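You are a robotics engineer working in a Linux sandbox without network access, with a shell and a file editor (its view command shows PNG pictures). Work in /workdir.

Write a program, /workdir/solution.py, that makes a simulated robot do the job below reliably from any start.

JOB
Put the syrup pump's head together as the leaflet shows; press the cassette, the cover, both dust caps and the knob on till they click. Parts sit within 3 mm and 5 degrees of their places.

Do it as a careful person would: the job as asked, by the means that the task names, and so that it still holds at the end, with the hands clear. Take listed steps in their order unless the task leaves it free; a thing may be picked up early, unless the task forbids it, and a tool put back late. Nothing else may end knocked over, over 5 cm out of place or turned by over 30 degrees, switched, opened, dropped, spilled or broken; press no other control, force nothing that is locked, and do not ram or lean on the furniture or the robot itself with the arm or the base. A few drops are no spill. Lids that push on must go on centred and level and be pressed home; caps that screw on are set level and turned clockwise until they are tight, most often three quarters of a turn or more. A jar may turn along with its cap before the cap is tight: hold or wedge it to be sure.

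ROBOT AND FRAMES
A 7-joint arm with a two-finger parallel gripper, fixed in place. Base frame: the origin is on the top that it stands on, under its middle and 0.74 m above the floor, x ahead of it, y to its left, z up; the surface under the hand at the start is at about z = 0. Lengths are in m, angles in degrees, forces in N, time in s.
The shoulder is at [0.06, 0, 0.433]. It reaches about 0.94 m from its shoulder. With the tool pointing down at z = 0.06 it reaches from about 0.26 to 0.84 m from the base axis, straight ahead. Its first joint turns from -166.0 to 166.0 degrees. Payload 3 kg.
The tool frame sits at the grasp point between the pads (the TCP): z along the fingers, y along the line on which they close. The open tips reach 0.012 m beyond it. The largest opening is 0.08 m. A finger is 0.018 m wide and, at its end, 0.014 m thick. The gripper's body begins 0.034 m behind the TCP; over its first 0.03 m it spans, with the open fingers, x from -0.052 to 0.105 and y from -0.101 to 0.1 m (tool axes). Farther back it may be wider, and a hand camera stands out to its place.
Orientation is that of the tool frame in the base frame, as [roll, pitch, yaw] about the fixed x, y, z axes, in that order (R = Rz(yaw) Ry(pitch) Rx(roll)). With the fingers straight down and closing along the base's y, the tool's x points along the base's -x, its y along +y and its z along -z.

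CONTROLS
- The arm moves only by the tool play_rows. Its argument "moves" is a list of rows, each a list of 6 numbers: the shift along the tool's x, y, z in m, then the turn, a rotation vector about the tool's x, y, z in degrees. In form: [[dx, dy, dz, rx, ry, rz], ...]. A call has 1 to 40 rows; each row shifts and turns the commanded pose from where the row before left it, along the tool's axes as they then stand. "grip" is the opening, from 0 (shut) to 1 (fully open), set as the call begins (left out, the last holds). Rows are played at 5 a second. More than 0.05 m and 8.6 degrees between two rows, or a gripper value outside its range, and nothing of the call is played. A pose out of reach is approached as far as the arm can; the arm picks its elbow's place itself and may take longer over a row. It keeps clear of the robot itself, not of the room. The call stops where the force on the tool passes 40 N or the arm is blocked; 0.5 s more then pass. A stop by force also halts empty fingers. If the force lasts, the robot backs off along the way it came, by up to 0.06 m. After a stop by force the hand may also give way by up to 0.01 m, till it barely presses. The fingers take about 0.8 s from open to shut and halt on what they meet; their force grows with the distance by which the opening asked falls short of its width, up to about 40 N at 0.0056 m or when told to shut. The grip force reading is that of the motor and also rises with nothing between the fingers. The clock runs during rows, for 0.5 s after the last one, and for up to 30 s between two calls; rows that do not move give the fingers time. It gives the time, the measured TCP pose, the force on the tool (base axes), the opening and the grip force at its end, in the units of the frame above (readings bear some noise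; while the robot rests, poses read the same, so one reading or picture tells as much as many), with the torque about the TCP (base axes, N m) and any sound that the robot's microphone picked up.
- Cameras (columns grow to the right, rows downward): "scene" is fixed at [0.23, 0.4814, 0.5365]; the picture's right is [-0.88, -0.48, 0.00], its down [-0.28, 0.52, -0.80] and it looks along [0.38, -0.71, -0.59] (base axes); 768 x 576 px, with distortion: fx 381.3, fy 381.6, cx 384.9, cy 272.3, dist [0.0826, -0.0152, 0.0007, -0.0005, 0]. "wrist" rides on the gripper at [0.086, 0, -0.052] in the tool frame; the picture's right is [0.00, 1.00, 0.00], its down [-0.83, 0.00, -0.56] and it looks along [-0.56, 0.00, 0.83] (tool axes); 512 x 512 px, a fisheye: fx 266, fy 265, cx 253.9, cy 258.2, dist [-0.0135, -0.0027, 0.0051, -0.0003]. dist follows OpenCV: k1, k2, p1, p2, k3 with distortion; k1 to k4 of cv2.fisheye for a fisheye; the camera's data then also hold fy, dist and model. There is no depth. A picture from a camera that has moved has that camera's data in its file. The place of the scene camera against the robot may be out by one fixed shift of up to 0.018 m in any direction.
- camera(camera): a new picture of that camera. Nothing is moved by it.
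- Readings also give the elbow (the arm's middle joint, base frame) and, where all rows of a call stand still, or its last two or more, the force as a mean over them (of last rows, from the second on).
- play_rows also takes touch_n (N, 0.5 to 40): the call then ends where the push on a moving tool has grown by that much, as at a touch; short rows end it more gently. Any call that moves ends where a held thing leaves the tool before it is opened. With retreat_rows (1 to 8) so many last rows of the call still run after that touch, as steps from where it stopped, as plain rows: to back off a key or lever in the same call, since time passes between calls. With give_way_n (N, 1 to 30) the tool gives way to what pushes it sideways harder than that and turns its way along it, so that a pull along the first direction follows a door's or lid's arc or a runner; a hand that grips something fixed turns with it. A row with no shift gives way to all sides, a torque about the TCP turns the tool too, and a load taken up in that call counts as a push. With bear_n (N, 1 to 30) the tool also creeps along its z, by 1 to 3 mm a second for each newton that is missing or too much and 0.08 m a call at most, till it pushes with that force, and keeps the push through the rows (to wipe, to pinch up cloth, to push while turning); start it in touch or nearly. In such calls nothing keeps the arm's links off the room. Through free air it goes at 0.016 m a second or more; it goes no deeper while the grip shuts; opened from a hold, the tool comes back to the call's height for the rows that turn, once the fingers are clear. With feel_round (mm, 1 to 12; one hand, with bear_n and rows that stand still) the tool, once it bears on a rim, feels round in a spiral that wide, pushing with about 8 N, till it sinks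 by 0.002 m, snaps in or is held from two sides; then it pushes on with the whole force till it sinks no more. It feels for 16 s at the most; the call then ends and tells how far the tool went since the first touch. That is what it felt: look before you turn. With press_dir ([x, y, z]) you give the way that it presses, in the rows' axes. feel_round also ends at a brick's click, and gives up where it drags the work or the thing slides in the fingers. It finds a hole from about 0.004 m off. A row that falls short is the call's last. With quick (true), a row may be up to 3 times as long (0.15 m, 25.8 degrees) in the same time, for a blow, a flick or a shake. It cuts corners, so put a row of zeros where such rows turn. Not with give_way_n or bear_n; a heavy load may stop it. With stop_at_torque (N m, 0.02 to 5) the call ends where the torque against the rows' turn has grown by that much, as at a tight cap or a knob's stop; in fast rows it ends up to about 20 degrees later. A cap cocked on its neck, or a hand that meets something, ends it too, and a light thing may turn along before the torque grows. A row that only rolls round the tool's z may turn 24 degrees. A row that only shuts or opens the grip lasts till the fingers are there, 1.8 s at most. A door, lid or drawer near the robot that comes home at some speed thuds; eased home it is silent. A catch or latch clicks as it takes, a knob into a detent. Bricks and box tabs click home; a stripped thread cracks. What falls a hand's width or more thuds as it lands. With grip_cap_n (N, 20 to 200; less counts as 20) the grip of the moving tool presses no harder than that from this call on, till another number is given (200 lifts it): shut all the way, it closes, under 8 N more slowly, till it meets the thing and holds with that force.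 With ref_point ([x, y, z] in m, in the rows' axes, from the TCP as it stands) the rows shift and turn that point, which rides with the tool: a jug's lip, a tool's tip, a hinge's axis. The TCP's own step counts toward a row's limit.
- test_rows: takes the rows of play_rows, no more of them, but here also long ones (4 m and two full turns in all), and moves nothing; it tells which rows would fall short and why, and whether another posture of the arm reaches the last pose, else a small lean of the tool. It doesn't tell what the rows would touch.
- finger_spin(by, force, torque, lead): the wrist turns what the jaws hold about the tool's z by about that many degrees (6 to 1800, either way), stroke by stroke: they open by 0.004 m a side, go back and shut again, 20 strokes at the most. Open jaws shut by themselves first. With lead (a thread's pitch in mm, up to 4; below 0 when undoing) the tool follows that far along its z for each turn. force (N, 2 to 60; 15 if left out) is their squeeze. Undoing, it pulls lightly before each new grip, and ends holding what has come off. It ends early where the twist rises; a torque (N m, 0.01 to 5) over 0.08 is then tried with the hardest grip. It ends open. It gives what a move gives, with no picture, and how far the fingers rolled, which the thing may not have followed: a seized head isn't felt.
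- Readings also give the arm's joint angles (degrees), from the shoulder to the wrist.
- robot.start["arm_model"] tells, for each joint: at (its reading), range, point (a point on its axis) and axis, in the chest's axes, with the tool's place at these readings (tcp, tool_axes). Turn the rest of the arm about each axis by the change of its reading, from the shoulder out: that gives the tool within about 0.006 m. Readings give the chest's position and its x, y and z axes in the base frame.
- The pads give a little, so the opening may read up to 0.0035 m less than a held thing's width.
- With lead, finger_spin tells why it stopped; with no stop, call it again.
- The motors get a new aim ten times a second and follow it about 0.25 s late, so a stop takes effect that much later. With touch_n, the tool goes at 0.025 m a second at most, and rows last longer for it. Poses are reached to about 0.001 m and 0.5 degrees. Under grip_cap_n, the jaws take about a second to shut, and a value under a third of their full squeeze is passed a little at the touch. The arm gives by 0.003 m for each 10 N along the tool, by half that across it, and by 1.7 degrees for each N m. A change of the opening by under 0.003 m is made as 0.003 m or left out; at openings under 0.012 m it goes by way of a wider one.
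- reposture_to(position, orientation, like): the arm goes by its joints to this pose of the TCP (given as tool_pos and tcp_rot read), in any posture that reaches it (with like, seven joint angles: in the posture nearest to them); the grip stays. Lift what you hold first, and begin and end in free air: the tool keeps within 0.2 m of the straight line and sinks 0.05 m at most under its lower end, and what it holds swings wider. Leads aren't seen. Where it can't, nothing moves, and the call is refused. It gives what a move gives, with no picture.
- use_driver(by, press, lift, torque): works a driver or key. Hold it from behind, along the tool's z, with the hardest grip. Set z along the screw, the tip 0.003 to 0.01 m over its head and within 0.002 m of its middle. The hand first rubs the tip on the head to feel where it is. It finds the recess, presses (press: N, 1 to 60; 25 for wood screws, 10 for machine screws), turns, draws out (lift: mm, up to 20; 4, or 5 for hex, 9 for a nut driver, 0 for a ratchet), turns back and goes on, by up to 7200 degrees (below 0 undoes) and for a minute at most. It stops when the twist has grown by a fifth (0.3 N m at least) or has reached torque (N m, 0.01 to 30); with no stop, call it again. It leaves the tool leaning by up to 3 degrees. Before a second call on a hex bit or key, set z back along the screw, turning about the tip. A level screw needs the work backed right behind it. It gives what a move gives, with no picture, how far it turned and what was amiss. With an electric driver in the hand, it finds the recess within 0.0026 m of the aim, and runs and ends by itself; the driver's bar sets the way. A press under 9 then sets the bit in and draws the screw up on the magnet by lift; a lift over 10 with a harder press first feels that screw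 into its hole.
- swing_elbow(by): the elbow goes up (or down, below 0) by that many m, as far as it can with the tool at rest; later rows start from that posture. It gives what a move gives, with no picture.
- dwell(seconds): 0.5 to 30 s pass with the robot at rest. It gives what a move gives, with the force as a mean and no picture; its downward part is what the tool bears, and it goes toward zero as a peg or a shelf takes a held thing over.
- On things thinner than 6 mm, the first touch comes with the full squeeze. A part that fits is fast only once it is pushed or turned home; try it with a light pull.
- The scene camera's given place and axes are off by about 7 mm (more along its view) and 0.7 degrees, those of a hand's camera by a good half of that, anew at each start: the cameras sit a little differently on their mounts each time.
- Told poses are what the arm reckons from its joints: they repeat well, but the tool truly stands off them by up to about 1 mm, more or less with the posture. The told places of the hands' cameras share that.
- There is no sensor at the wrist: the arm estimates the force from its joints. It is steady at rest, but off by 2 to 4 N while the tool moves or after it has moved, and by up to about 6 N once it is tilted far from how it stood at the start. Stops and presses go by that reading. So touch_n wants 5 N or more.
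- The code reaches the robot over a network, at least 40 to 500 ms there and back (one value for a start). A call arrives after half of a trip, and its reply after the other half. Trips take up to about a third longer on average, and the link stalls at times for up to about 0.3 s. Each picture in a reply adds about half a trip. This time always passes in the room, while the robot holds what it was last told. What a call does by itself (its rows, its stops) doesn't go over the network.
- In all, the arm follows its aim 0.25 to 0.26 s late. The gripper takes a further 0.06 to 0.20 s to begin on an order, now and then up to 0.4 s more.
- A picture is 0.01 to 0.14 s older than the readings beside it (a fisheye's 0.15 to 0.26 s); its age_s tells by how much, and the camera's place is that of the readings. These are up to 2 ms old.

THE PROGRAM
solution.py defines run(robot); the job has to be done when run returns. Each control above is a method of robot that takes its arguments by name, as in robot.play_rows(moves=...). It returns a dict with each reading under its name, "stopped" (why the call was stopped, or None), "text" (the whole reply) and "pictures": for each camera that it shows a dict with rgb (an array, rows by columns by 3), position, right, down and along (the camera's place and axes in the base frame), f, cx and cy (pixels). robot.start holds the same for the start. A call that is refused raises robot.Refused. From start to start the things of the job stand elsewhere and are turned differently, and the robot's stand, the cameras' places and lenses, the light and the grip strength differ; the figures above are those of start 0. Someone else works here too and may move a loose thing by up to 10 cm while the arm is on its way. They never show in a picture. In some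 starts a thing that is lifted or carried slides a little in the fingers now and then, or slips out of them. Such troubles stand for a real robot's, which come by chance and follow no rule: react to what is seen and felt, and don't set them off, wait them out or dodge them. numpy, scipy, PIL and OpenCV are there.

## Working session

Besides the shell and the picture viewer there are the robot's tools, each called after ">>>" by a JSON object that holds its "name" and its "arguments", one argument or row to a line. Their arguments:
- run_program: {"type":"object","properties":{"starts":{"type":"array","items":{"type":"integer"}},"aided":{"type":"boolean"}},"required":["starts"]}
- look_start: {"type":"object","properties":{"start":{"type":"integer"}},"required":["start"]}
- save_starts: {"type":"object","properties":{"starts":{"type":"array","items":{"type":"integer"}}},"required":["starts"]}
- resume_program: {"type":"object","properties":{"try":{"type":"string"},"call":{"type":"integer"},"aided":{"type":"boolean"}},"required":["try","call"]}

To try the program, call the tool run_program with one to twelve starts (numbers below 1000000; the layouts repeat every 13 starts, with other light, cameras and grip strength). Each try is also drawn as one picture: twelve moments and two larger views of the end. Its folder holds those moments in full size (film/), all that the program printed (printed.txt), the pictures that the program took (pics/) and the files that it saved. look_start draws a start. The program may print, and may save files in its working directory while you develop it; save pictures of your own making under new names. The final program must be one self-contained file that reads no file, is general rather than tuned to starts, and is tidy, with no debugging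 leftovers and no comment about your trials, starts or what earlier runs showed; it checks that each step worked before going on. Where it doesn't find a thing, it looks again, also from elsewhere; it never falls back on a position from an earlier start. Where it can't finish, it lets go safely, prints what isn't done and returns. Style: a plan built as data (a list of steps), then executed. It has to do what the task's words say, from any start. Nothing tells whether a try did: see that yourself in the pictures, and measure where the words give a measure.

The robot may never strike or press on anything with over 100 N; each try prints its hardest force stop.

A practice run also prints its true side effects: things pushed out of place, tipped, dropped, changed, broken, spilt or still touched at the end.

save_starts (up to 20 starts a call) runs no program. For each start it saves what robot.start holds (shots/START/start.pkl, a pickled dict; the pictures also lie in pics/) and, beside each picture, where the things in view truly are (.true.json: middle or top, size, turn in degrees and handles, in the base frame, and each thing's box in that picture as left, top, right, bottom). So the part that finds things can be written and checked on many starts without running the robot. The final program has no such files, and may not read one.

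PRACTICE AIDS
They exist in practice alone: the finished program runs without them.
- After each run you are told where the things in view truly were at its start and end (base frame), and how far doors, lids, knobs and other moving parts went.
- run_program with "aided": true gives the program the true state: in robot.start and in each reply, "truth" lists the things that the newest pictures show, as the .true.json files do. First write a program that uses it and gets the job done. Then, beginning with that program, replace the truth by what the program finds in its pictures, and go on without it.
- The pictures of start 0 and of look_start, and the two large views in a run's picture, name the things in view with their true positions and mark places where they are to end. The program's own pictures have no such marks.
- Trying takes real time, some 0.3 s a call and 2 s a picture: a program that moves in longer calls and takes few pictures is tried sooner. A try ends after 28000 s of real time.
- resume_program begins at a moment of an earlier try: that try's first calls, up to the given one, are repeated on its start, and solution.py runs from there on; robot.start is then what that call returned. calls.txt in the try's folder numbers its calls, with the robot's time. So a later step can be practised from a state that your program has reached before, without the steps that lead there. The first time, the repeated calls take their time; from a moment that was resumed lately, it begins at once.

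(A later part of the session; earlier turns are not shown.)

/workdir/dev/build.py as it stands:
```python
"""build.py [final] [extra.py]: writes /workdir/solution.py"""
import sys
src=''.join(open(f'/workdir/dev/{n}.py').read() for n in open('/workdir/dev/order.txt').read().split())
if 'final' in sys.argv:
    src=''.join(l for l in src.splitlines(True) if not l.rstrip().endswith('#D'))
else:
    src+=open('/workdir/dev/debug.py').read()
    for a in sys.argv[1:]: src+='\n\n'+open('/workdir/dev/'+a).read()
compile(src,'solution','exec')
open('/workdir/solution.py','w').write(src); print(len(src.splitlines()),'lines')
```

```bash
cd /workdir/dev; cat v_job.py
```

```text
# ---------------------------------------------------------------- carrying out the plan

LOOKOUTS = ((-200, 0), (200, 0), (0, -70), (-110, 80), (130, 80), (-290, -60), (110, -80), (-110, -80))
TRIES = 6
HOVER = frame((0, 0, -24))
MOST_PUSH = 30      # N


def room_round(pose, opening, points):
    """How much room the hand has at this pose, in rough steps up to 6 mm; 0 if it has none."""
    points = points[np.linalg.norm(points[:, :2] - pose[:2, 3], axis=1) < 240]
    solids = (hand_shape(opening), CAMERA_BODY)
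    return next((room for room in (6, 3, 1) if not any(shape.strikes(pose, points, room) for shape in solids)), 0)


class Job(Hand):
    """Takes the plan's steps one by one."""

    def wanted(self):
        return [step.kind for step in PLAN if step not in self.bench.built]

    def survey(self, kinds, astray=False):
        """Looks from one place after another till a part of each kind is known."""
        mat = self.bench.mat
        for k, spot in enumerate(LOOKOUTS):
            if all(len(self.bench.known(kind)) >= kinds.count(kind) for kind in kinds) or k > 2 and not astray:
                return
            point = apply(mat, (*spot, 0))
            self.bench.update(self.look_over(point, 150, yaw_of(mat) - 90), self.wanted(), point, 210, astray)
            print('  loose', [(p.kind.name, *np.round(p.pose[:3, 3]).astype(int).tolist(), round(p.quality, 2)) for p in self.bench.loose])  #D

    def prepare(self):
        self.find_drive()
        self.calibrate()
        self.survey(self.wanted())

    # ------------------------------------------------------------ taking a part

    def placing(self, step, held, opening):
        """The best turn for the part on its seat, as its pose in the base's frame, or None if the hand has no room."""
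        arm, bench = self.arm, self.bench
        points, base, options = bench.obstacles(), bench.pose_of(step.base), []
        for yaw in (0,) if step.kind.period else range(0, 360, 15):
            seat = flat(*step.seat, yaw)
            goal = base @ seat @ inv(held)
            if arm.can_face(goal):
                options.append((abs(wrap(arm.bearing(goal)[1] - yaw_of(base) - step.facing)), seat, goal))
        options.sort(key=lambda option: option[0])
        return next((seat for _, seat, goal in options if room_round(raised(goal, 3), opening + 4, points)), None)

    def off_the_floor(self, pose):
        return raised(pose, max(0, self.bench.support(pose[:3, 3]) + 1.8 - hand_shape(0).lowest(pose)))

    def grasps(self, part, step):
        """Yields the holds that the hand has room for, each with the tool's pose in the part's frame, the best first."""
        arm, bench, queue = self.arm, self.bench, []
        for hold in part.kind.holds:
            for heading, lean in product(hold.headings, range(-30, 31, 5)):
                grasp = pointing_down(hold.point, heading) @ frame(turn=(0, lean, 0))
                pose = part.pose @ grasp
                strain = max(abs(arm.strain(at)) for at in (pose, pose @ HOVER))
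                swing = abs(wrap(arm.bearing(pose)[1] - yaw_of(bench.drive) - step.facing))
                if arm.can_face(pose):
                    heappush(queue, (hold.cost + abs(lean) / 4 + strain / 2 + swing / 200, len(queue), False, hold, grasp))
        points, own = bench.obstacles(but=part), apply(part.pose, part.kind.shape.hull)
        while queue:
            cost, rank, measured, hold, grasp = heappop(queue)
            pose, opening = self.off_the_floor(part.pose @ grasp), hold.width + 10
            if not measured:
                room = min(room_round(at, opening, points) for at in (pose, pose @ HOVER))
                clear = CAMERA_BODY.lowest(pose) > MAT_TOP + 4 and not arm.fouls_itself(pose)
                if room and clear and room_round(pose, opening, own):
                    heappush(queue, (cost + 6 - room, rank, True, hold, grasp))
            elif self.placing(step, inv(grasp), hold.width) is not None:
                yield hold, grasp

    def approach(self, part, step):
        """Brings the open fingers over the part for the best grasp that the arm can make, with a little to spare."""
        arm = self.arm
        for hold, grasp in islice(self.grasps(part, step), 20):
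            pose = part.pose @ grasp
            heading = arm.bearing(pose)[1]
            arm.grip(hold.width + 10)
            if apart(pose, frame(arm.shoulder)) < ROOMY and max(arm.twist, abs(heading - arm.bearing(arm.aim)[1])) > 25:
                self.regroup(heading)
            inward = shifted(pose, -4 * toward(arm.outward(pose)))
            way = self.way_to(pose @ HOVER, pose, inward, inward @ HOVER)
            print('  grasp', pz(grasp @ DOWN), way is not None)  #D
            if way:
                self.follow(way)
                return hold, grasp
        raise Setback(f"the hand has no room round the {part.kind.name}")

    def look_at_part(self, step):
        """The part for this step, as a fresh picture from above shows it."""
        kind, bench = step.kind, self.bench
        self.survey([kind])
        self.survey([kind], astray=True)
        if not self.bench.known(kind):
            raise Setback(f"no {kind.name} is to be seen")
        part = max(self.bench.known(kind), key=lambda part: part.quality)
        heading = next((self.arm.bearing(part.pose @ grasp)[1] for _, grasp in self.grasps(part, step)), 0)
        point = part.pose[:3, 3]
        if self.arm.twist > 45:
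            self.regroup(heading)
        view = self.look_over(point, 45 + kind.radius, heading)
        bench.loose.remove(part)
        bench.update(view, self.wanted(), point, 70, astray=bench.support(point) != MAT_TOP)
        part = min(self.bench.known(kind), key=lambda other: apart(other.pose, part.pose), default=None)
        if part is None or norm(part.pose[:2, 3] - point[:2]) > 25:
            raise Setback(f"the {kind.name} is not where it was")
        return part, view

    def pick(self, step):
        arm, bench, kind = self.arm, self.bench, step.kind
        part, top = self.look_at_part(step)
        hold, grasp = self.approach(part, step)
        close = self.view()
        others = bench.assembly() + [(other.kind.shape, other.pose) for other in bench.loose if other is not part]
        doubt = (2, 2, 1.5, 0, 0, 3 * bool(kind.period))
        pose = fit([top, close], kind.shape, part.pose, doubt, others)
        alone = fit([close], kind.shape, pose, (1, 1, 0, 0, 0, 0), others)
        print('  part', pz(part.pose), '->', pz(pose), (alone - pose)[:2, 3], [round(agreement(v, kind.shape, p, others), 2) for v, p in ((top, pose), (close, pose), (close, alone))])  #D
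        if agreement(close, kind.shape, alone, others) < 0.4 or apart(alone, pose) > 1.5:
            raise Setback(f"the {kind.name} is not where it was")
        part.pose = pose
        goal = self.off_the_floor(pose @ grasp)
        if not arm.go(goal @ HOVER, goal, pace=3, touch_n=8):
            raise Setback(f"the fingers met something beside the {kind.name}")
        held = inv(arm.pose) @ pose
        arm.grip(0)
        bench.loose.remove(part)
        if not hold.width - 4.5 < arm.opening < hold.width + 2:
            raise Setback(f"the fingers missed the {kind.name}")
        held[1, 3] = inv(grasp)[1, 3]
        self.part, self.held, self.taken = part, held, held
        arm.go(raised(arm.aim, 4), raised(arm.aim, 4) @ frame((0, 0, -6)), pace=4)
        self.check_hold(arm.view())

    def check_hold(self, view):
        """Brings the held part's pose in the tool up to date: it may have slid or turned in the fingers."""
        kind, guess = self.part.kind, view.tool @ self.taken
        pads = pointing_down(apply(view.tool, (0, 0, 6)), self.arm.bearing(view.tool)[1])
        doubt = np.array((0.5, 1, 1.5, 1, 1, 2) if kind.period else (0, 1, 1.5, 0, 0, 0))
        view.occluders, options = view.occluders[:1], []
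        for drop, turn in product(range(0, 11, 2), (0, -5, 5, -10, 10)):
            start = pads @ frame(turn=(0, turn, 0)) @ inv(pads) @ raised(guess, -drop)
            pose = fit([view], kind.shape, start, doubt + (0, 0, 0, 0, 2 * bool(turn), 0), pivot=pads)
            shown = agreement(view, kind.shape, pose)
            if shown > 0.7 or not options:
                options.append((shown - 0.12 * bool(drop) - 0.2 * bool(turn) - 0.005 * abs(turn), pose))
        pose = max(options, key=lambda option: option[0])[1]
        print('  held', (inv(pads) @ pose @ inv(guess) @ pads)[:3, 3], turn_of(inv(pads) @ pose @ inv(guess) @ pads), round(options[0][0], 2), round(agreement(view, kind.shape, pose), 2), 'kept' if pose is options[0][1] else 'SLID')  #D
        self.held = inv(view.tool) @ pose

    # ------------------------------------------------------------ putting it on

    def sight_seat(self, step, seat):
        """Finds the base anew, from above and from over the seat, and stays there."""
        arm, bench, base = self.arm, self.bench, step.base
        (shape, others), pose = bench.model_of(base), bench.pose_of(base)
        top = self.look_over(apply(pose, base.landmark), 60, arm.bearing(pose @ seat @ inv(self.held))[1])
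        pose = home_in(top, shape, pose, 3, 8 if base is ROTOR else 1, 1, others)
        print('  base', pz(bench.pose_of(base)), '->', pz(pose), round(agreement(top, shape, pose, others), 2))  #D
        if agreement(top, shape, pose, others) < 0.45:
            self.find_drive()
            raise Setback(f"the {base.name} is not where it was")
        self.travel(raised(pose @ seat @ inv(self.held), step.depth + 14))
        near = self.view()
        pose = fit([top, near], shape, pose, (2, 2, 1, 0, 0, 2), others)
        print('  base', pz(pose), [round(agreement(v, shape, pose, others), 2) for v in (top, near)])  #D
        bench.set_pose(base, pose)
        return near

    def place(self, step):
        arm, bench = self.arm, self.bench
        seat = self.placing(step, self.held, arm.opening)
        if seat is None:
            raise Setback("the hand has no room at the seat")
        self.check_hold(self.sight_seat(step, seat))
        goal = bench.pose_of(step.base) @ seat @ inv(self.held)
        arm.settle(raised(goal, step.depth + 2.5))
        unloaded, arm.clicked = arm.force, False
        arm.view()  #D

        def gap():
            print('  gap', round(arm.pose[2, 3] - goal[2, 3], 2))  #D
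            return arm.pose[2, 3] - goal[2, 3]

        arm.go(raised(arm.aim, -step.depth - 5), pace=1.5, touch_n=8)
        if arm.opening > 3 and gap() > step.depth - 2.5:
            arm.view()  #D
            arm.play([STILL] * 10, bear_n=10, feel_round=3)
            arm.aim = arm.pose
        if arm.opening > 3:
            arm.bear_down(unloaded, 12, lambda: gap() < (3.2 if step.press else 2.2))
        if arm.opening > 3 and gap() > min(6, step.depth - 1.5):
            raise Setback(f"the {step.kind.name} doesn't slide on")
        arm.view()  #D
        if arm.opening > 3 and step.base is ROTOR and step.kind.period:
            self.square_rotor()
        self.release()
        bench.built[step] = seat
        arm.go(raised(arm.aim, 35), pace=8)

    def square_rotor(self):
        """The rotor has play on its shaft; turns it back to the middle by the held star plate."""
        arm, bench = self.arm, self.bench
        rotor = bench.pose_of(ROTOR)
        twist = wrap(yaw_of(bench.drive) - yaw_of(rotor), 90)
        if abs(twist) > 1.5:
            move = turned(rotor, (twist + 0.8 * np.sign(twist)) * UP) @ inv(rotor)
            arm.go(raised(arm.aim, 1), raised(move @ arm.aim, 1))
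            bench.set_pose(ROTOR, turned(rotor, twist * UP))

    def release(self):
        self.arm.grip(self.arm.opening + 5.5)
        self.part = self.held = None

    def press(self, step):
        """Pushes on the part with the fingertips till it clicks."""
        arm, bench, spot = self.arm, self.bench, step.press
        pose, points = bench.pose_of(step.kind), bench.obstacles()
        poses = [pose @ raised(pointing_down(spot.point, heading), TIP) for heading in spot.headings]
        poses = sorted(filter(arm.can_face, poses), key=lambda at: abs(arm.bearing(at)[1] - arm.bearing(arm.aim)[1]))
        touch = next((at for at in poses if room_round(raised(at, 2), spot.width, points)), None)
        if touch is None:
            raise Setback(f"the hand has no room to press the {step.kind.name}")
        arm.grip(spot.width)
        self.travel(raised(touch, 14))
        unloaded = arm.force
        arm.go(arm.allowing(raised(touch, -2)), pace=1.5, touch_n=8)
        clicked = arm.bear_down(unloaded, MOST_PUSH, lambda: arm.clicked)
        print('  pressed', clicked, arm.pose[2, 3] - touch[2, 3])  #D
        arm.go(raised(arm.aim, 30), pace=8)
        if not clicked:
            raise Setback(f"the {step.kind.name} doesn't click")

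    def confirm(self, step):
        """Checks on pictures from where the hand is and from above that the part sits on its seat."""
        bench, shape = self.bench, step.kind.shape
        seat = bench.pose_of(step.base) @ bench.built[step]
        views = [self.view(), self.look_over(apply(seat, step.kind.landmark), 65, self.arm.bearing(self.arm.aim)[1])]
        del bench.built[step]
        others = bench.assembly()
        pose = fit(views, shape, seat, (0.5, 0.5, 3, 0, 0, 2 * bool(step.kind.period)), others)
        shown = max(agreement(view, shape, pose, others) for view in views)
        print('  seated', pz(inv(seat) @ pose), [round(agreement(view, shape, pose, others), 2) for view in views])  #D
        if shown < 0.5 or norm(pose[:3, 3] - seat[:3, 3]) > 3.5:
            raise Setback(f"the {step.kind.name} is not on its seat")
        bench.built[step] = inv(bench.pose_of(step.base)) @ seat

    def back_off(self):
        arm = self.arm
        if self.part and arm.opening < 3:
            self.part = self.held = None
        if not self.part:
            arm.grip(arm.opening + 7)
        arm.go(arm.eased(raised(arm.pose, 30)), pace=8)

    def carry_out(self, step):
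        for _ in range(TRIES):
            tag(step.title)  #D
            try:
                if not self.part and step not in self.bench.built:
                    self.pick(step)
                if self.part:
                    self.place(step)
                if step.press and not self.arm.clicked:
                    self.confirm(step)
                    self.press(step)
                return self.confirm(step)
            except Setback as setback:
                print(f"{step.title}: {setback}")
                self.back_off()
                if 'left' in str(setback): self.view(); self.look_over(self.arm.pose[:3, 3] * (1, 1, 0), 150, 180)  #D
        raise Setback(f"gave up after {TRIES} tries")


def run(robot):
    job = Job(robot)
    try:
        job.prepare()
        for step in PLAN:
            job.carry_out(step)
        job.look_over(job.bench.drive[:3, 3], 120, yaw_of(job.bench.drive) - 90)
    except (Setback, robot.Refused) as trouble:
        print(f"Stopped: {trouble}. Not done:", "; ".join(step.title for step in PLAN if step not in job.bench.built))
```

```bash
cd /workdir/dev; python3 build.py; cat lib.py; cat ed.py; ls /workdir/runs
```

```text
1431 lines
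"""offline: the program's code in one namespace plus loaders"""
import pickle,glob,os,sys
_src=''.join(open(f'/workdir/dev/{n}.py').read() for n in open('/workdir/dev/order.txt').read().split())
VERBOSE=True
exec(compile(_src,'solution','exec'))
np.set_printoptions(precision=2,suppress=True,linewidth=170)
def pz(P): return f"({P[0,3]:.2f} {P[1,3]:.2f} {P[2,3]:.2f} yaw {yaw_of(P):.2f} tilt {tilt_of(P):.2f})"
def load1(f,corr=None,off=None):
    d=pickle.load(open(f,'rb')); v=View(d['pic']); v.name=f.split('/')[-1]; r=d['reply']
    v.truth=d['truth']; v.reply=r; v.opening=r['opening']*1000
    if v.fisheye:
        v.tool=frame(np.array(r['tool_pos'])*1000); v.tool[:3,:3]=Rotation.from_euler('xyz',r['tcp_rot'],degrees=True).as_matrix()
        v.occluders=[(hand_shape(v.opening),v.tool)]
        v.pose=shifted(v.told,-(d['off'] if off is None else off))@(d['corr'] if corr is None else corr)
    return v
class Run:
    def __init__(s,path): s.f={int(f.split('/')[-1][1:4]):f for f in glob.glob(path+'/v*.pkl')}; s.c={}
    def __getitem__(s,i):
        if i not in s.c: s.c[i]=load1(s.f[i])
        return s.c[i]
    def __len__(s): return len(s.f)
def overlay(v,items,size=400,name='',draw=True,pad=1.15,others=()):
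    allp=[visible_edges(v,shape,pose,others)[1] for shape,pose in items]
    px=np.vstack(allp)
    if len(px)==0: return np.zeros((size,size,3),np.uint8)
    c=(px.min(0)+px.max(0))/2; w=(px.max(0)-px.min(0)).max()*pad+8; s=size/w
    M=np.array([[s,0,size/2-s*c[0]],[0,s,size/2-s*c[1]]])
    im=cv2.warpAffine(v.rgb,M,(size,size),flags=cv2.INTER_CUBIC); im=(255*(im/255.)**0.8).astype(np.uint8)
    if draw:
        for p in px@M[:,:2].T+M[:,2]: cv2.circle(im,(int(round(p[0]*8)),int(round(p[1]*8))),7,(255,0,255),-1,cv2.LINE_AA,3)
    cv2.putText(im,name or v.name[:-4],(3,14),0,0.5,(255,255,0),1)
    return im
def mont(ims,fn='/workdir/m1.png',c=4):
    ims=list(ims)
    while len(ims)%c: ims.append(ims[0]*0)
    cv2.imwrite(fn,np.vstack([np.hstack(ims[k:k+c]) for k in range(0,len(ims),c)])[...,::-1])
KINDS={k.name:k for k in (ROTOR,ROLLER,STAR,CASSETTE,COVER,RED_CAP,YELLOW_CAP,KNOB)}
class FakeArm(Arm):
    def __init__(s): s.shoulder=np.array([60,0,433.]); s.roll_range=[-209,119]; s.opening=30
def job_at(R,i):
    st=pickle.load(open(R.f[i],'rb'))['state']; j=Job.__new__(Job); j.arm=FakeArm(); b=j.bench=Bench()
    b.drive,b.mat=st['drive'],st['mat']; b.built={PLAN[k]:p for k,p in st['built'].items()}
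    b.loose=[Part(KINDS[n],p,q) for n,p,q in st['loose']]
    j.part=st['part'] and Part(KINDS[st['part']],None); j.held=st['held']; j.arm.aim=j.arm.pose=R[i].tool; j.arm.opening=R[i].opening
    return j
def sub(fn,a,b):
    s=open(fn).read(); assert s.count(a)==1,(fn,a,s.count(a))
    open(fn,'w').write(s.replace(a,b))
def between(fn,a,b,new):
    s=open(fn).read(); assert s.count(a)==1,(fn,a,s.count(a)); i=s.index(a); j=len(s) if b is None else s.index(b,i+len(a))
    open(fn,'w').write(s[:i]+new+s[j:])
002_start1
003_start0
004_start5
005_start5
006_start5
008_start5
009_start12
009_start5
010_start0
010_start12
010_start2
010_start6
011_start12
012_start12
013_start0
013_start12
013_start2
013_start6
014_start13
014_start14
014_start17
014_start18
014_start22
014_start25
015_start17
015_start18
015_start22
015_start25
015_start5
016_start17
```

>>> {"name": "run_program", "arguments": {
  "starts": [18,25,17,14,13,100],
  "aided": true
}}

```text
start 18: the program ran to its end; ended at 763 s after 454 calls; force stops 1, the hardest at 40 N; side effects: none; picture: runs/017_start18/film.png
truly, at the start (base frame, m): pump drive middle [0.499, -0.112, 0.063], turned 179.0 degrees; pump rotor middle [0.674, -0.115, 0.027], turned 179.0 degrees; pump roller middle [0.771, -0.007, 0.019], turned 89.0 degrees; pump roller middle [0.716, -0.006, 0.019], turned 89.0 degrees; pump roller middle [0.661, -0.005, 0.019], turned 89.0 degrees; pump roller middle [0.606, -0.004, 0.019], turned 89.0 degrees; star plate middle [0.769, -0.117, 0.021], turned 179.0 degrees; tube cassette middle [0.294, -0.111, 0.035], turned 179.0 degrees; clear pump cover middle [0.236, 0.027, 0.023], turned 89.0 degrees; red dust cap middle [0.326, 0.026, 0.019], turned 89.0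 degrees; yellow dust cap middle [0.381, 0.025, 0.019], turned 89.0 degrees; speed knob middle [0.461, 0.023, 0.019], turned 89.0 degrees; green parts board middle [0.5, -0.052, 0.01], turned 179.0 degrees
truly, at the end (base frame, m): pump drive middle [0.499, -0.112, 0.063], turned 179.0 degrees; pump rotor middle [0.521, -0.124, 0.091], turned 178.0 degrees; star plate middle [0.522, -0.124, 0.099], turned 178.0 degrees; tube cassette middle [0.521, -0.117, 0.097], turned 179.0 degrees; clear pump cover middle [0.521, -0.125, 0.117], turned 165.0 degrees; red dust cap middle [0.553, -0.074, 0.12], turned 149.0 degrees; yellow dust cap middle [0.491, -0.073, 0.119], turned 90.0 degrees; speed knob middle [0.43, -0.075, 0.081], turned 164.0 degrees; green parts board middle [0.5, -0.052, 0.01], turned 179.0 degrees; dosing pump leaflet middle [0.122, -0.341, 0.133], turned -175.0 degrees; three line pump unit middle [0.43, -0.595, 0.03], turned 0.0 degrees; mixing block middle [0.618, -0.595, 0.03], turned 0.0 degrees

start 25: the program ran to its end; ended at 847 s after 504 calls; force stops 0; side effects: none; picture: runs/017_start25/film.png
truly, at the start (base frame, m): pump drive middle [0.453, -0.124, 0.063], turned 180.0 degrees; pump rotor middle [0.628, -0.125, 0.027], turned 180.0 degrees; pump roller middle [0.724, -0.015, 0.019], turned 90.0 degrees; pump roller middle [0.669, -0.015, 0.019], turned 90.0 degrees; pump roller middle [0.614, -0.015, 0.019], turned 90.0 degrees; pump roller middle [0.559, -0.014, 0.019], turned 90.0 degrees; star plate middle [0.723, -0.125, 0.021], turned 180.0 degrees; tube cassette middle [0.248, -0.125, 0.035], turned 180.0 degrees; clear pump cover middle [0.189, 0.013, 0.023], turned 90.0 degrees;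 red dust cap middle [0.279, 0.012, 0.019], turned 90.0 degrees; yellow dust cap middle [0.334, 0.012, 0.019], turned 90.0 degrees; speed knob middle [0.414, 0.011, 0.019], turned 90.0 degrees; green parts board middle [0.453, -0.064, 0.01], turned 180.0 degrees
truly, at the end (base frame, m): pump drive middle [0.453, -0.124, 0.063], turned 180.0 degrees; pump rotor middle [0.475, -0.136, 0.091], turned -180.0 degrees; pump roller middle [0.489, -0.122, 0.088], turned 136.0 degrees; star plate middle [0.475, -0.136, 0.099], turned 179.0 degrees; tube cassette middle [0.475, -0.128, 0.097], turned 180.0 degrees; clear pump cover middle [0.475, -0.136, 0.117], turned 165.0 degrees; red dust cap middle [0.506, -0.085, 0.119], turned 133.0 degrees; yellow dust cap middle [0.444, -0.085, 0.119], turned 90.0 degrees; speed knob middle [0.383, -0.088, 0.081], turned 165.0 degrees; green parts board middle [0.453, -0.064, 0.01], turned 180.0 degrees; dosing pump leaflet middle [0.239, -0.352, 0.133], turned 175.0 degrees; three line pump unit middle [0.43, -0.595, 0.03], turned 0.0 degrees; mixing block middle [0.618, -0.595, 0.03], turned 0.0 degrees

start 17: the program ran to its end; ended at 778 s after 450 calls; force stops 0; side effects: none; picture: runs/017_start17/film.png
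truly, at the start (base frame, m): pump drive middle [0.46, -0.116, 0.063], turned -178.0 degrees; pump rotor middle [0.635, -0.11, 0.027], turned -178.0 degrees; pump roller middle [0.726, 0.002, 0.019], turned 92.0 degrees; pump roller middle [0.672, 0.001, 0.019], turned 92.0 degrees; pump roller middle [0.617, -0.001, 0.019], turned 92.0 degrees; pump roller middle [0.562, -0.003, 0.019], turned 92.0 degrees; star plate middle [0.73, -0.108, 0.021], turned -178.0 degrees; tube cassette middle [0.255, -0.124, 0.035], turned -178.0 degrees; clear pump cover middle [0.191, 0.011, 0.023], turned 92.0 degrees; red dust cap middle [0.281, 0.014, 0.019], turned 92.0 degrees; yellow dust cap middle [0.336, 0.016, 0.019], turned 92.0 degrees; speed knob middle [0.416, 0.018, 0.019], turned 92.0 degrees; green parts board middle [0.458, -0.056, 0.01], turned -178.0 degrees; dosing pump leaflet middle [0.225, -0.344, 0.133], turned 177.0 degrees
truly, at the end (base frame, m): pump drive middle [0.46, -0.116, 0.063], turned -178.0 degrees; pump rotor middle [0.482, -0.127, 0.091], turned -178.0 degrees; star plate middle [0.482, -0.127, 0.099], turned -179.0 degrees; tube cassette middle [0.482, -0.119, 0.097], turned -178.0 degrees; clear pump cover middle [0.482, -0.127, 0.117], turned -148.0 degrees; red dust cap middle [0.512, -0.075, 0.12], turned 154.0 degrees; yellow dust cap middle [0.45, -0.077, 0.119], turned 92.0 degrees; speed knob middle [0.389, -0.082, 0.081], turned 167.0 degrees; green parts board middle [0.458, -0.056, 0.01], turned -178.0 degrees; dosing pump leaflet middle [0.225, -0.344, 0.133], turned 177.0 degrees; mixing block middle [0.568, -0.595, 0.03], turned 0.0 degrees; three line pump unit middle [0.38, -0.595, 0.03], turned 0.0 degrees

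start 14: the program ran to its end; ended at 855 s after 457 calls; force stops 1, the hardest at 40 N; side effects: none; picture: runs/017_start14/film.png
truly, at the start (base frame, m): pump drive middle [0.468, -0.077, 0.063], turned -180.0 degrees; pump rotor middle [0.643, -0.076, 0.027], turned -180.0 degrees; pump roller middle [0.737, 0.035, 0.019], turned 90.0 degrees; pump roller middle [0.682, 0.034, 0.019], turned 90.0 degrees; pump roller middle [0.627, 0.034, 0.019], turned 90.0 degrees; pump roller middle [0.572, 0.033, 0.019], turned 90.0 degrees; star plate middle [0.738, -0.075, 0.021], turned -180.0 degrees; tube cassette middle [0.263, -0.081, 0.035], turned -180.0 degrees; clear pump cover middle [0.202, 0.056, 0.023], turned 90.0 degrees; red dust cap middle [0.292, 0.057, 0.019], turned 90.0 degrees; yellow dust cap middle [0.347, 0.057, 0.019], turned 90.0 degrees; speed knob middle [0.427, 0.057, 0.019], turned 90.0 degrees; green parts board middle [0.467, -0.017, 0.01], turned -180.0 degrees; dosing pump leaflet middle [0.151, -0.301, 0.133], turned -179.0 degrees
truly, at the end (base frame, m): pump drive middle [0.468, -0.077, 0.063], turned -180.0 degrees; pump rotor middle [0.491, -0.089, 0.091], turned -180.0 degrees; pump roller middle [0.505, -0.075, 0.088], turned 135.0 degrees; pump roller middle [0.477, -0.103, 0.088], turned 43.0 degrees; star plate middle [0.491, -0.089, 0.099], turned 180.0 degrees; tube cassette middle [0.49, -0.081, 0.097], turned -180.0 degrees; clear pump cover middle [0.49, -0.089, 0.117], turned 150.0 degrees; red dust cap middle [0.521, -0.038, 0.119], turned 150.0 degrees; yellow dust cap middle [0.459, -0.038, 0.119], turned 90.0 degrees; speed knob middle [0.398, -0.042, 0.081], turned 165.0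 degrees; green parts board middle [0.468, -0.017, 0.01], turned -180.0 degrees; dosing pump leaflet middle [0.151, -0.301, 0.133], turned -179.0 degrees; three line pump unit middle [0.43, -0.545, 0.03], turned 0.0 degrees; mixing block middle [0.618, -0.545, 0.03], turned 0.0 degrees

start 13: the program ran to its end; ended at 807 s after 503 calls; force stops 0; side effects: none; picture: runs/017_start13/film.png
truly, at the start (base frame, m): pump drive middle [0.457, -0.07, 0.063], turned 179.0 degrees; pump rotor middle [0.632, -0.074, 0.027], turned 179.0 degrees; pump roller middle [0.729, 0.034, 0.019], turned 89.0 degrees; pump roller middle [0.675, 0.035, 0.019], turned 89.0 degrees; pump roller middle [0.62, 0.036, 0.019], turned 89.0 degrees; pump roller middle [0.565, 0.037, 0.019], turned 89.0 degrees; star plate middle [0.727, -0.076, 0.021], turned 179.0 degrees; tube cassette middle [0.252, -0.068, 0.035], turned 179.0 degrees; clear pump cover middle [0.195, 0.071, 0.023], turned 89.0 degrees; red dust cap middle [0.285, 0.069, 0.019], turned 89.0 degrees; yellow dust cap middle [0.34, 0.067, 0.019], turned 89.0 degrees; speed knob middle [0.42, 0.066, 0.019], turned 89.0 degrees; green parts board middle [0.458, -0.01, 0.01], turned 179.0 degrees
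truly, at the end (base frame, m): pump drive middle [0.458, -0.07, 0.063], turned 179.0 degrees; pump rotor middle [0.479, -0.083, 0.091], turned 180.0 degrees; pump roller middle [0.465, -0.097, 0.088], turned 86.0 degrees; pump roller middle [0.494, -0.068, 0.088], turned -47.0 degrees; pump roller middle [0.465, -0.068, 0.088], turned -45.0 degrees; star plate middle [0.479, -0.083, 0.099], turned 179.0 degrees; tube cassette middle [0.479, -0.075, 0.097], turned 179.0 degrees; clear pump cover middle [0.479, -0.083, 0.117], turned 148.0 degrees; red dust cap middle [0.511, -0.032, 0.119], turned 88.0 degrees; yellow dust cap middle [0.449, -0.031, 0.119], turned 88.0 degrees; speed knob middle [0.388, -0.033, 0.081], turned 163.0 degrees; green parts board middle [0.459, -0.01, 0.01], turned 179.0 degrees; dosing pump leaflet middle [0.228, -0.306, 0.133], turned -178.0 degrees; three line pump unit middle [0.43, -0.545, 0.03], turned 0.0 degrees; mixing block middle [0.618, -0.545, 0.03], turned 0.0 degrees
cassette onto the posts: the cassette is not where it was

start 100: the program ran to its end; ended at 730 s after 459 calls; force stops 0; side effects: none; picture: runs/017_start100/film.png
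truly, at the start (base frame, m): pump drive middle [0.301, -0.414, 0.063], turned 135.0 degrees; pump rotor middle [0.424, -0.537, 0.027], turned 135.0 degrees; pump roller middle [0.569, -0.527, 0.019], turned 45.0 degrees; pump roller middle [0.53, -0.488, 0.019], turned 45.0 degrees; pump roller middle [0.491, -0.449, 0.019], turned 45.0 degrees; pump roller middle [0.453, -0.41, 0.019], turned 45.0 degrees; star plate middle [0.491, -0.605, 0.021], turned 135.0 degrees; tube cassette middle [0.154, -0.27, 0.035], turned 135.0 degrees; clear pump cover middle [0.209, -0.131, 0.023], turned 45.0 degrees; red dust cap middle [0.272, -0.194, 0.019], turned 45.0 degrees; yellow dust cap middle [0.311, -0.233, 0.019], turned 45.0 degrees; speed knob middle [0.368, -0.29, 0.019], turned 45.0 degrees; green parts board middle [0.343, -0.371, 0.01], turned 135.0 degrees
truly, at the end (base frame, m): pump drive middle [0.301, -0.414, 0.063], turned 135.0 degrees; pump rotor middle [0.307, -0.438, 0.091], turned 134.0 degrees; pump roller middle [0.328, -0.438, 0.088], turned 87.0 degrees; star plate middle [0.307, -0.437, 0.099], turned 134.0 degrees; tube cassette middle [0.313, -0.432, 0.097], turned 135.0 degrees; clear pump cover middle [0.308, -0.438, 0.117], turned -15.0 degrees; red dust cap middle [0.366, -0.424, 0.12], turned 105.0 degrees; yellow dust cap middle [0.322, -0.38, 0.12], turned 45.0 degrees; speed knob middle [0.277, -0.339, 0.081], turned 120.0 degrees; green parts board middle [0.343, -0.371, 0.01], turned 135.0 degrees; dosing pump leaflet middle [-0.099, -0.36, 0.133], turned 146.0 degrees; mixing block middle [0.051, -0.822, 0.03], turned -45.0 degrees; three line pump unit middle [-0.081, -0.689, 0.03], turned -45.0 degrees
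```

```bash
cd /workdir/runs; for r in 017_start18 017_start14; do echo $r; grep -n -B6 -A4 -i 'stopp\|force on the tool\|passed' $r/log.txt | grep -v '^--' | cut -c1-260 | grep -i -B6 -A4 '40 N\|passes\|passed' | head -40; done; grep -n 'SLID' 017*/log.txt | cut -c1-200
```

```text
017_start18
511-   . t741.0 p[500.3 -76.5 152.2] e[ 0.1  0.6 -0.4] r[0.  0.4 0. ] F[-0.3 -0.6  1. ] o29.1 J[-20, 18, 8, 146, -10, 16, -2]
512-   view 118
513-  seated (-0.06 -0.04 1.14 yaw -0.00 tilt 0.00) [0.85, 0.39]
514-   . t743.3 p[500.3 -76.5 152.2] e[0. 0. 0.] r[-0.  0.  0.] F[-0.2 -0.7  0.9] o0.0 J[-20, 18, 8, 146, -10, 16, -2]
515-   . t746.1 p[430.3 -75.7 116.7] e[ 0.1 -0.1 -0.3] r[-0.   0.   0.2] F[ 0.1 -0.8  1.9] o0.0 J[-17, 20, 2, 156, -14, 4, -1]
516:   . t749.0 p[430.6 -75.5 104. ] e[0.4 0.1 3. ] r[-0.   0.   0.2] F[ 0.7 -0.7  3. ] o0.0 J[-16, 23, 1, 156, -14, 2, 0] stopped in row 11: the force on the tool changed by as much as was asked; the commanded pose now lies on the row's line, as far along as 
517:   . t751.2 p[430.7 -75.8 102.9] e[ 0.  -0.3  0.4] r[ 0. -0. -0.] F[ 0.7 -1.2  1.1] o0.0 J[-16, 23, 1, 155, -14, 2, 0] heard: snap stopped in row 3: the force on the tool passed its limit at 40 N (the readings are from after the stop); the commanded pose i
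518-   . t753.2 p[430.9 -75.6 104.8] e[0.2 0.2 1.9] r[ 0. -0. -0.] F[ 0.6 -1.8  0.1] o0.0 J[-16, 23, 1, 156, -14, 2, 0]
519-  pressed True 1.7941908420749826
520-   . t755.0 p[430.2 -75.9 134.1] e[-0.5 -0.1  1.2] r[ 0. -0. -0.] F[ 0.3 -0.9 -0.9] o0.0 J[-20, 16, 5, 158, -12, 6, -2]
521-   view 119
017_start14
512-   . t831.2 p[468.4 -41.5 152.9] e[ 0.5 -0.4 -0. ] r[-0.1  0.1  0.1] F[ 0.5 -1.3  0.5] o29.1 J[-8, 15, 2, 153, -2, 12, -4]
513-   view 119
514-  seated (0.02 -0.01 1.21 yaw 0.00 tilt 0.00) [0.81, 0.91]
515-   . t834.0 p[468.4 -41.5 152.8] e[ 0.   0.  -0.1] r[-0.  0.  0.] F[ 0.6 -1.3  0.6] o0.0 J[-8, 15, 2, 153, -2, 12, -4]
516-   . t837.1 p[397.6 -41.4 117.6] e[-0.3  0.2  0.3] r[-0.1  0.1  0.1] F[-0.4 -2.4  0.1] o0.0 J[-7, 18, 0, 163, -4, 0, -5]
517:   . t840.1 p[397.5 -41.3 103.7] e[-0.4  0.3  2.4] r[-0.1  0.1  0.1] F[ 0.1 -2.   0.2] o0.0 J[-7, 21, -1, 162, -4, -3, -5] stopped in row 11: the force on the tool changed by as much as was asked; the commanded pose now lies on the row's line, as far along
518:   . t841.8 p[397.7 -41.3 102.8] e[ 0.1 -0.   0.6] r[-0.  0.  0.] F[-0.7 -2.   0.1] o0.0 J[-7, 21, -1, 162, -4, -3, -5] heard: snap stopped in row 3: the force on the tool passed its limit at 40 N (the readings are from after the stop); the commanded pose 
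519-   . t843.2 p[397.8 -41.3 102.8] e[0.1 0.  0. ] r[-0.  0.  0.] F[-0.7 -2.1  0.1] o0.0 J[-7, 21, -1, 162, -4, -3, -5]
520-  pressed True -0.5133874897698973
521-   . t845.2 p[397.7 -41.2 132.8] e[0.  0.1 0. ] r[-0.  -0.  -0.1] F[-0.5 -1.2 -0.7] o0.0 J[-8, 14, 0, 164, -3, 2, -5]
522-   view 120
017_start25/log.txt:489:  held [ 0.    0.05 -1.75] [-0.   -5.49  0.  ] 0.42 0.81 SLID
```

View /workdir/runs/017_start18/film.png

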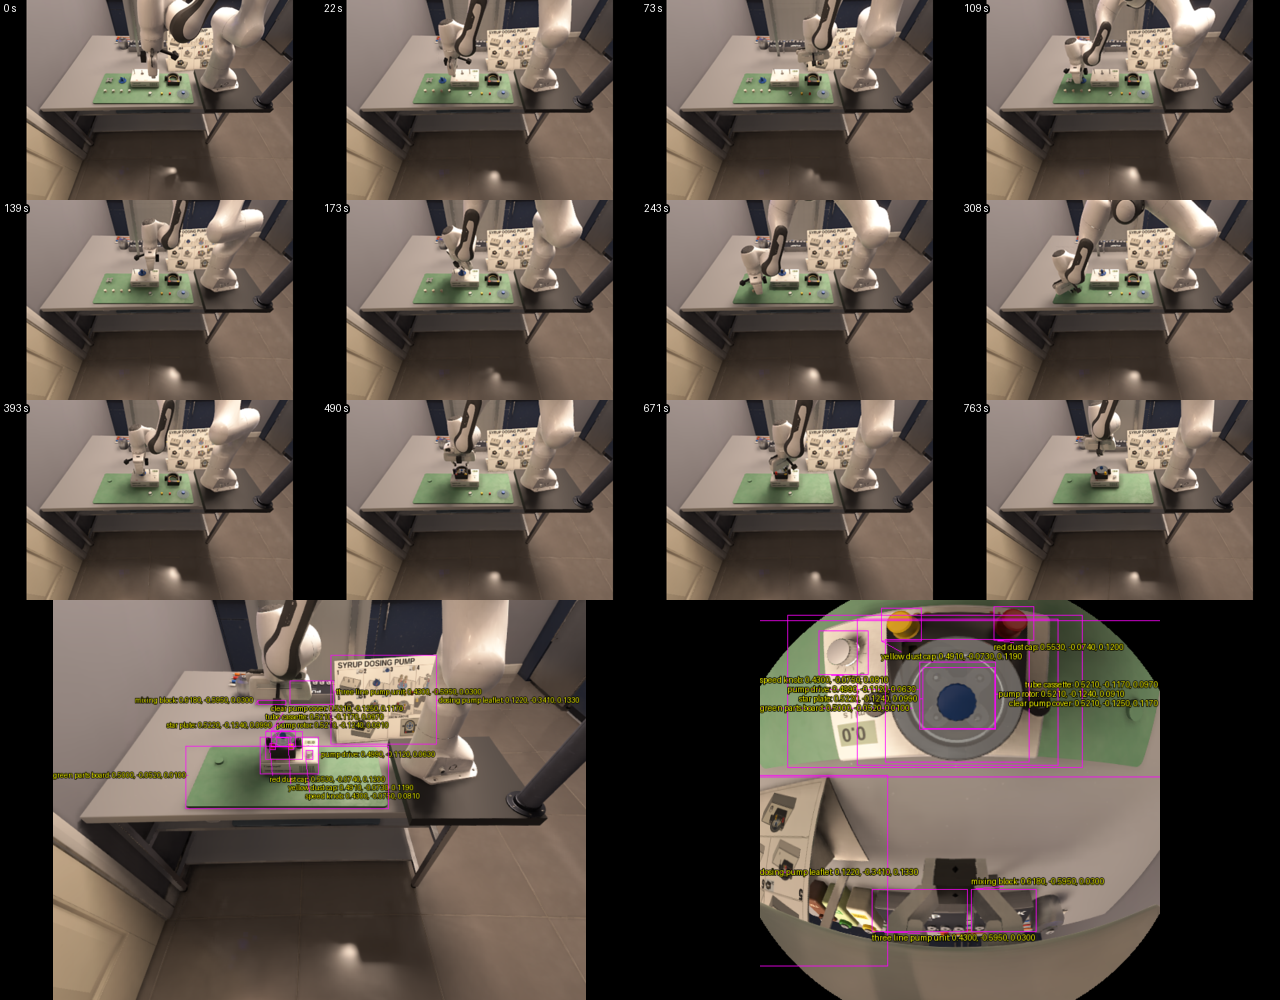

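```bash
cd /workdir/runs; grep -l 'left the tool' */*.txt; grep -h -B7 -A3 'left the tool' */printed.txt | cut -c1-230 | head -70
```

```text
005_start5/printed.txt
009_start5/printed.txt
settle 1 [2.49 0.33 4.6 ] [-0.08  1.3   0.74]
   . t45.2 p[ 675.6 -114.6   41.4] e[6.35 0.16 8.54] r[-0.2   2.52  0.42] F[16.3 -0.6 10.5] o14.5 J[-16, 53, 5, 101, -10, 28, -94] mean force: [16.4, -0.52, 10.38] stops so far: 1, the hardest at 40 N
gripped (673.37 -114.81 10.12 yaw 178.21 tilt 0.01) 0.19803659617900848 view 7 in tool [ 0.24  1.46 31.33] expected [ 0.16  1.62 31.45]
   . t47.0 p[ 674.2 -116.3   46.5] e[ 4.95 -1.54  1.64] r[0.37 0.62 0.92] F[16.3 -4.2 -2.2] o14.5 J[-17, 52, 6, 103, -10, 25, -95] stops so far: 1, the hardest at 40 N
   . t48.2 p[ 672.2 -114.5   64.8] e[151.31   9.99 -93.94] r[ 0.38 -2.   -0.3 ] F[ 0.1 -1.9 -0.2] o14.5 J[-17, 49, 6, 106, -10, 26, -94] stops so far: 2, the hardest at 40 N stopped in row 3: the force on the tool passed its limit
carried 0.7139387726783752 view 8 in tool [ 0.08 -0.18 30.53] turn [-0.38 -0.58  0.89]
drive now (520.12 -124.64 72.30 yaw 179.05 tilt 0.00) 0.0
   . t52.8 p[ 586.4 -119.9  109.6] e[ 65.51   4.59 -27.14] r[ 0.29 -0.9  -0.29] F[-0.4 -0.8 -0.6] o0.0 J[-21, 34, 7, 126, -10, 21, -95] stops so far: 2, the hardest at 40 N stopped in row 17: the held thing left the tool; the comm
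settle 0 [ 65.51   4.59 -27.14] [ 0.29 -0.9  -0.29]
   . t59.1 p[ 461.3 -128.4  161.3] e[-0.64  0.21  0.13] r[ 0.24 -0.12 -0.02] F[ 0.2 -0.6 -0.8] o0.0 J[-28, 14, 8, 150, -9, 18, -100] mean force: [0.16, -0.59, -0.85] stops so far: 2, the hardest at 40 N
settle 1 [-59.59  -3.91  24.56] [0.   0.6  0.21]
--
   . t174.3 p[659.2  -4.9  26.4] e[-0.77 -0.03  0.4 ] r[ 0.   -0.   -0.05] F[ 1.2 -2.4  1.2] o30.0 J[17, 54, -15, 106, 31, 24, 70] mean force: [1.33, -2.11, 1.07] stops so far: 2, the hardest at 40 N
settle 0 [-0.77 -0.03  0.4 ] [ 0.   -0.   -0.05]
   . t176.2 p[659.7  -5.1  25.7] e[-0.96 -0.26  0.06] r[ 0.   -0.   -0.08] F[ 1.6 -2.2  0.5] o30.0 J[17, 54, -15, 106, 31, 24, 70] mean force: [1.77, -2.21, 0.42] stops so far: 2, the hardest at 40 N
settle 1 [-0.27 -0.23 -0.3 ] [ 0.   -0.   -0.05]
   . t178.4 p[659.8  -5.   25.7] e[-0.86 -0.16  0.06] r[ 0.   -0.   -0.08] F[ 1.7 -2.2  0.4] o14.7 J[17, 54, -15, 106, 31, 24, 70] mean force: [1.66, -2.2, 0.42] stops so far: 2, the hardest at 40 N
gripped (659.35 -6.16 9.79 yaw 179.05 tilt 0.06) 0.621052622795105 view 28 in tool [-1.17 -0.43 15.91] expected [ 0.13  0.17 15.7 ]
   . t180.2 p[659.1  -5.1  37.6] e[-1.56 -0.26 -0.04] r[ 0.   -0.   -0.08] F[ 0.9 -2.2  0.3] o14.7 J[17, 52, -16, 107, 31, 25, 70] stops so far: 2, the hardest at 40 N
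   . t182.7 p[636.  -24.2 185.8] e[101.41  86.44  40.5 ] r[   0.6    0.  -110.2] F[ 0.5 -1.2  0.7] o0.0 J[19, 29, -20, 121, 19, 32, 51] heard: thud stops so far: 2, the hardest at 40 N stopped in row 9: the held thing left the too
   . t183.9 p[636.1 -24.6 185.9] e[ 0.1 -0.4  0.1] r[-0.09 -0.04 -0.1 ] F[ 0.1 -0.9  0.9] o0.0 J[19, 29, -20, 121, 19, 32, 51] out of reach, approached as far as the arm can: row 1 stops so far: 2, the hardest at 40 N
   . t188.3 p[ 534.7 -110.7  145.2] e[ 0.11 -0.06 -0.1 ] r[ 0. -0.  0.] F[0.  0.1 1. ] o0.0 J[-14, 23, 0, 138, -1, 18, -57] mean force: [-0.03, 0.04, 0.99] stops so far: 2, the hardest at 40 N
carried 0.16495507955551147 view 29 in tool [ 0.07  0.79 15.6 ] turn [-0.08 -0.13 -0.  ]
--
  held [-0.55  0.21 28.2 ] -> [-0.5   0.27 28.12] [ 0.04 -0.43  0.56] 0.61
   . t103.2 p[ 520.5 -124.9  132.4] e[-1.1  0.2  1. ] r[0.  0.  0.1] F[ 0.4 -2.7  0. ] o14.5 J[-52, 30, 30, 138, -43, 21, -164]
   . t105.1 p[ 520.3 -124.7  132.7] e[-1.2 -0.1  1.2] r[0.  0.  0.1] F[ 0.  -1.1 -0.4] o14.5 J[-52, 30, 30, 138, -42, 21, -164]
   . t106.7 p[ 520.7 -123.9  132.6] e[-0.8  0.4  1.3] r[0.  0.  0.2] F[ 0.1 -0.2  0.5] o14.5 J[-52, 30, 30, 138, -43, 21, -164]
   . t108.4 p[ 520.6 -124.1  132.8] e[-0.6  0.4  1.5] r[0.  0.  0.2] F[-0.3 -1.7  0.5] o14.5 J[-52, 30, 30, 138, -42, 21, -164]
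   . t110.0 p[ 520.3 -124.3  132.6] e[-0.7  0.3  1.5] r[0.  0.  0.2] F[-0.4 -2.   1.5] o14.5 J[-52, 30, 30, 138, -43, 21, -164]
   view 16 [pump rotor in tool [ 0.5  0.7 11.6] tilt 1]
   . t112.7 p[ 520.2 -124.5  121.2] e[-0.8  0.1 23.1] r[0.  0.  0.2] F[ 0.2 -2.2  1.9] o0.0 J[-50, 31, 28, 137, -44, 20, -163] stopped in row 8: the held thing left the tool; the commanded pose is now the measured one
  gap 19.17
  gap 19.17
   . t114.2 p[ 520.1 -124.4  120.2] e[-0.2  0.1  0.5] r[0. 0. 0.] F[-0.1 -1.9  2.1] o0.0 J[-50, 31, 28, 137, -45, 20, -163]
```

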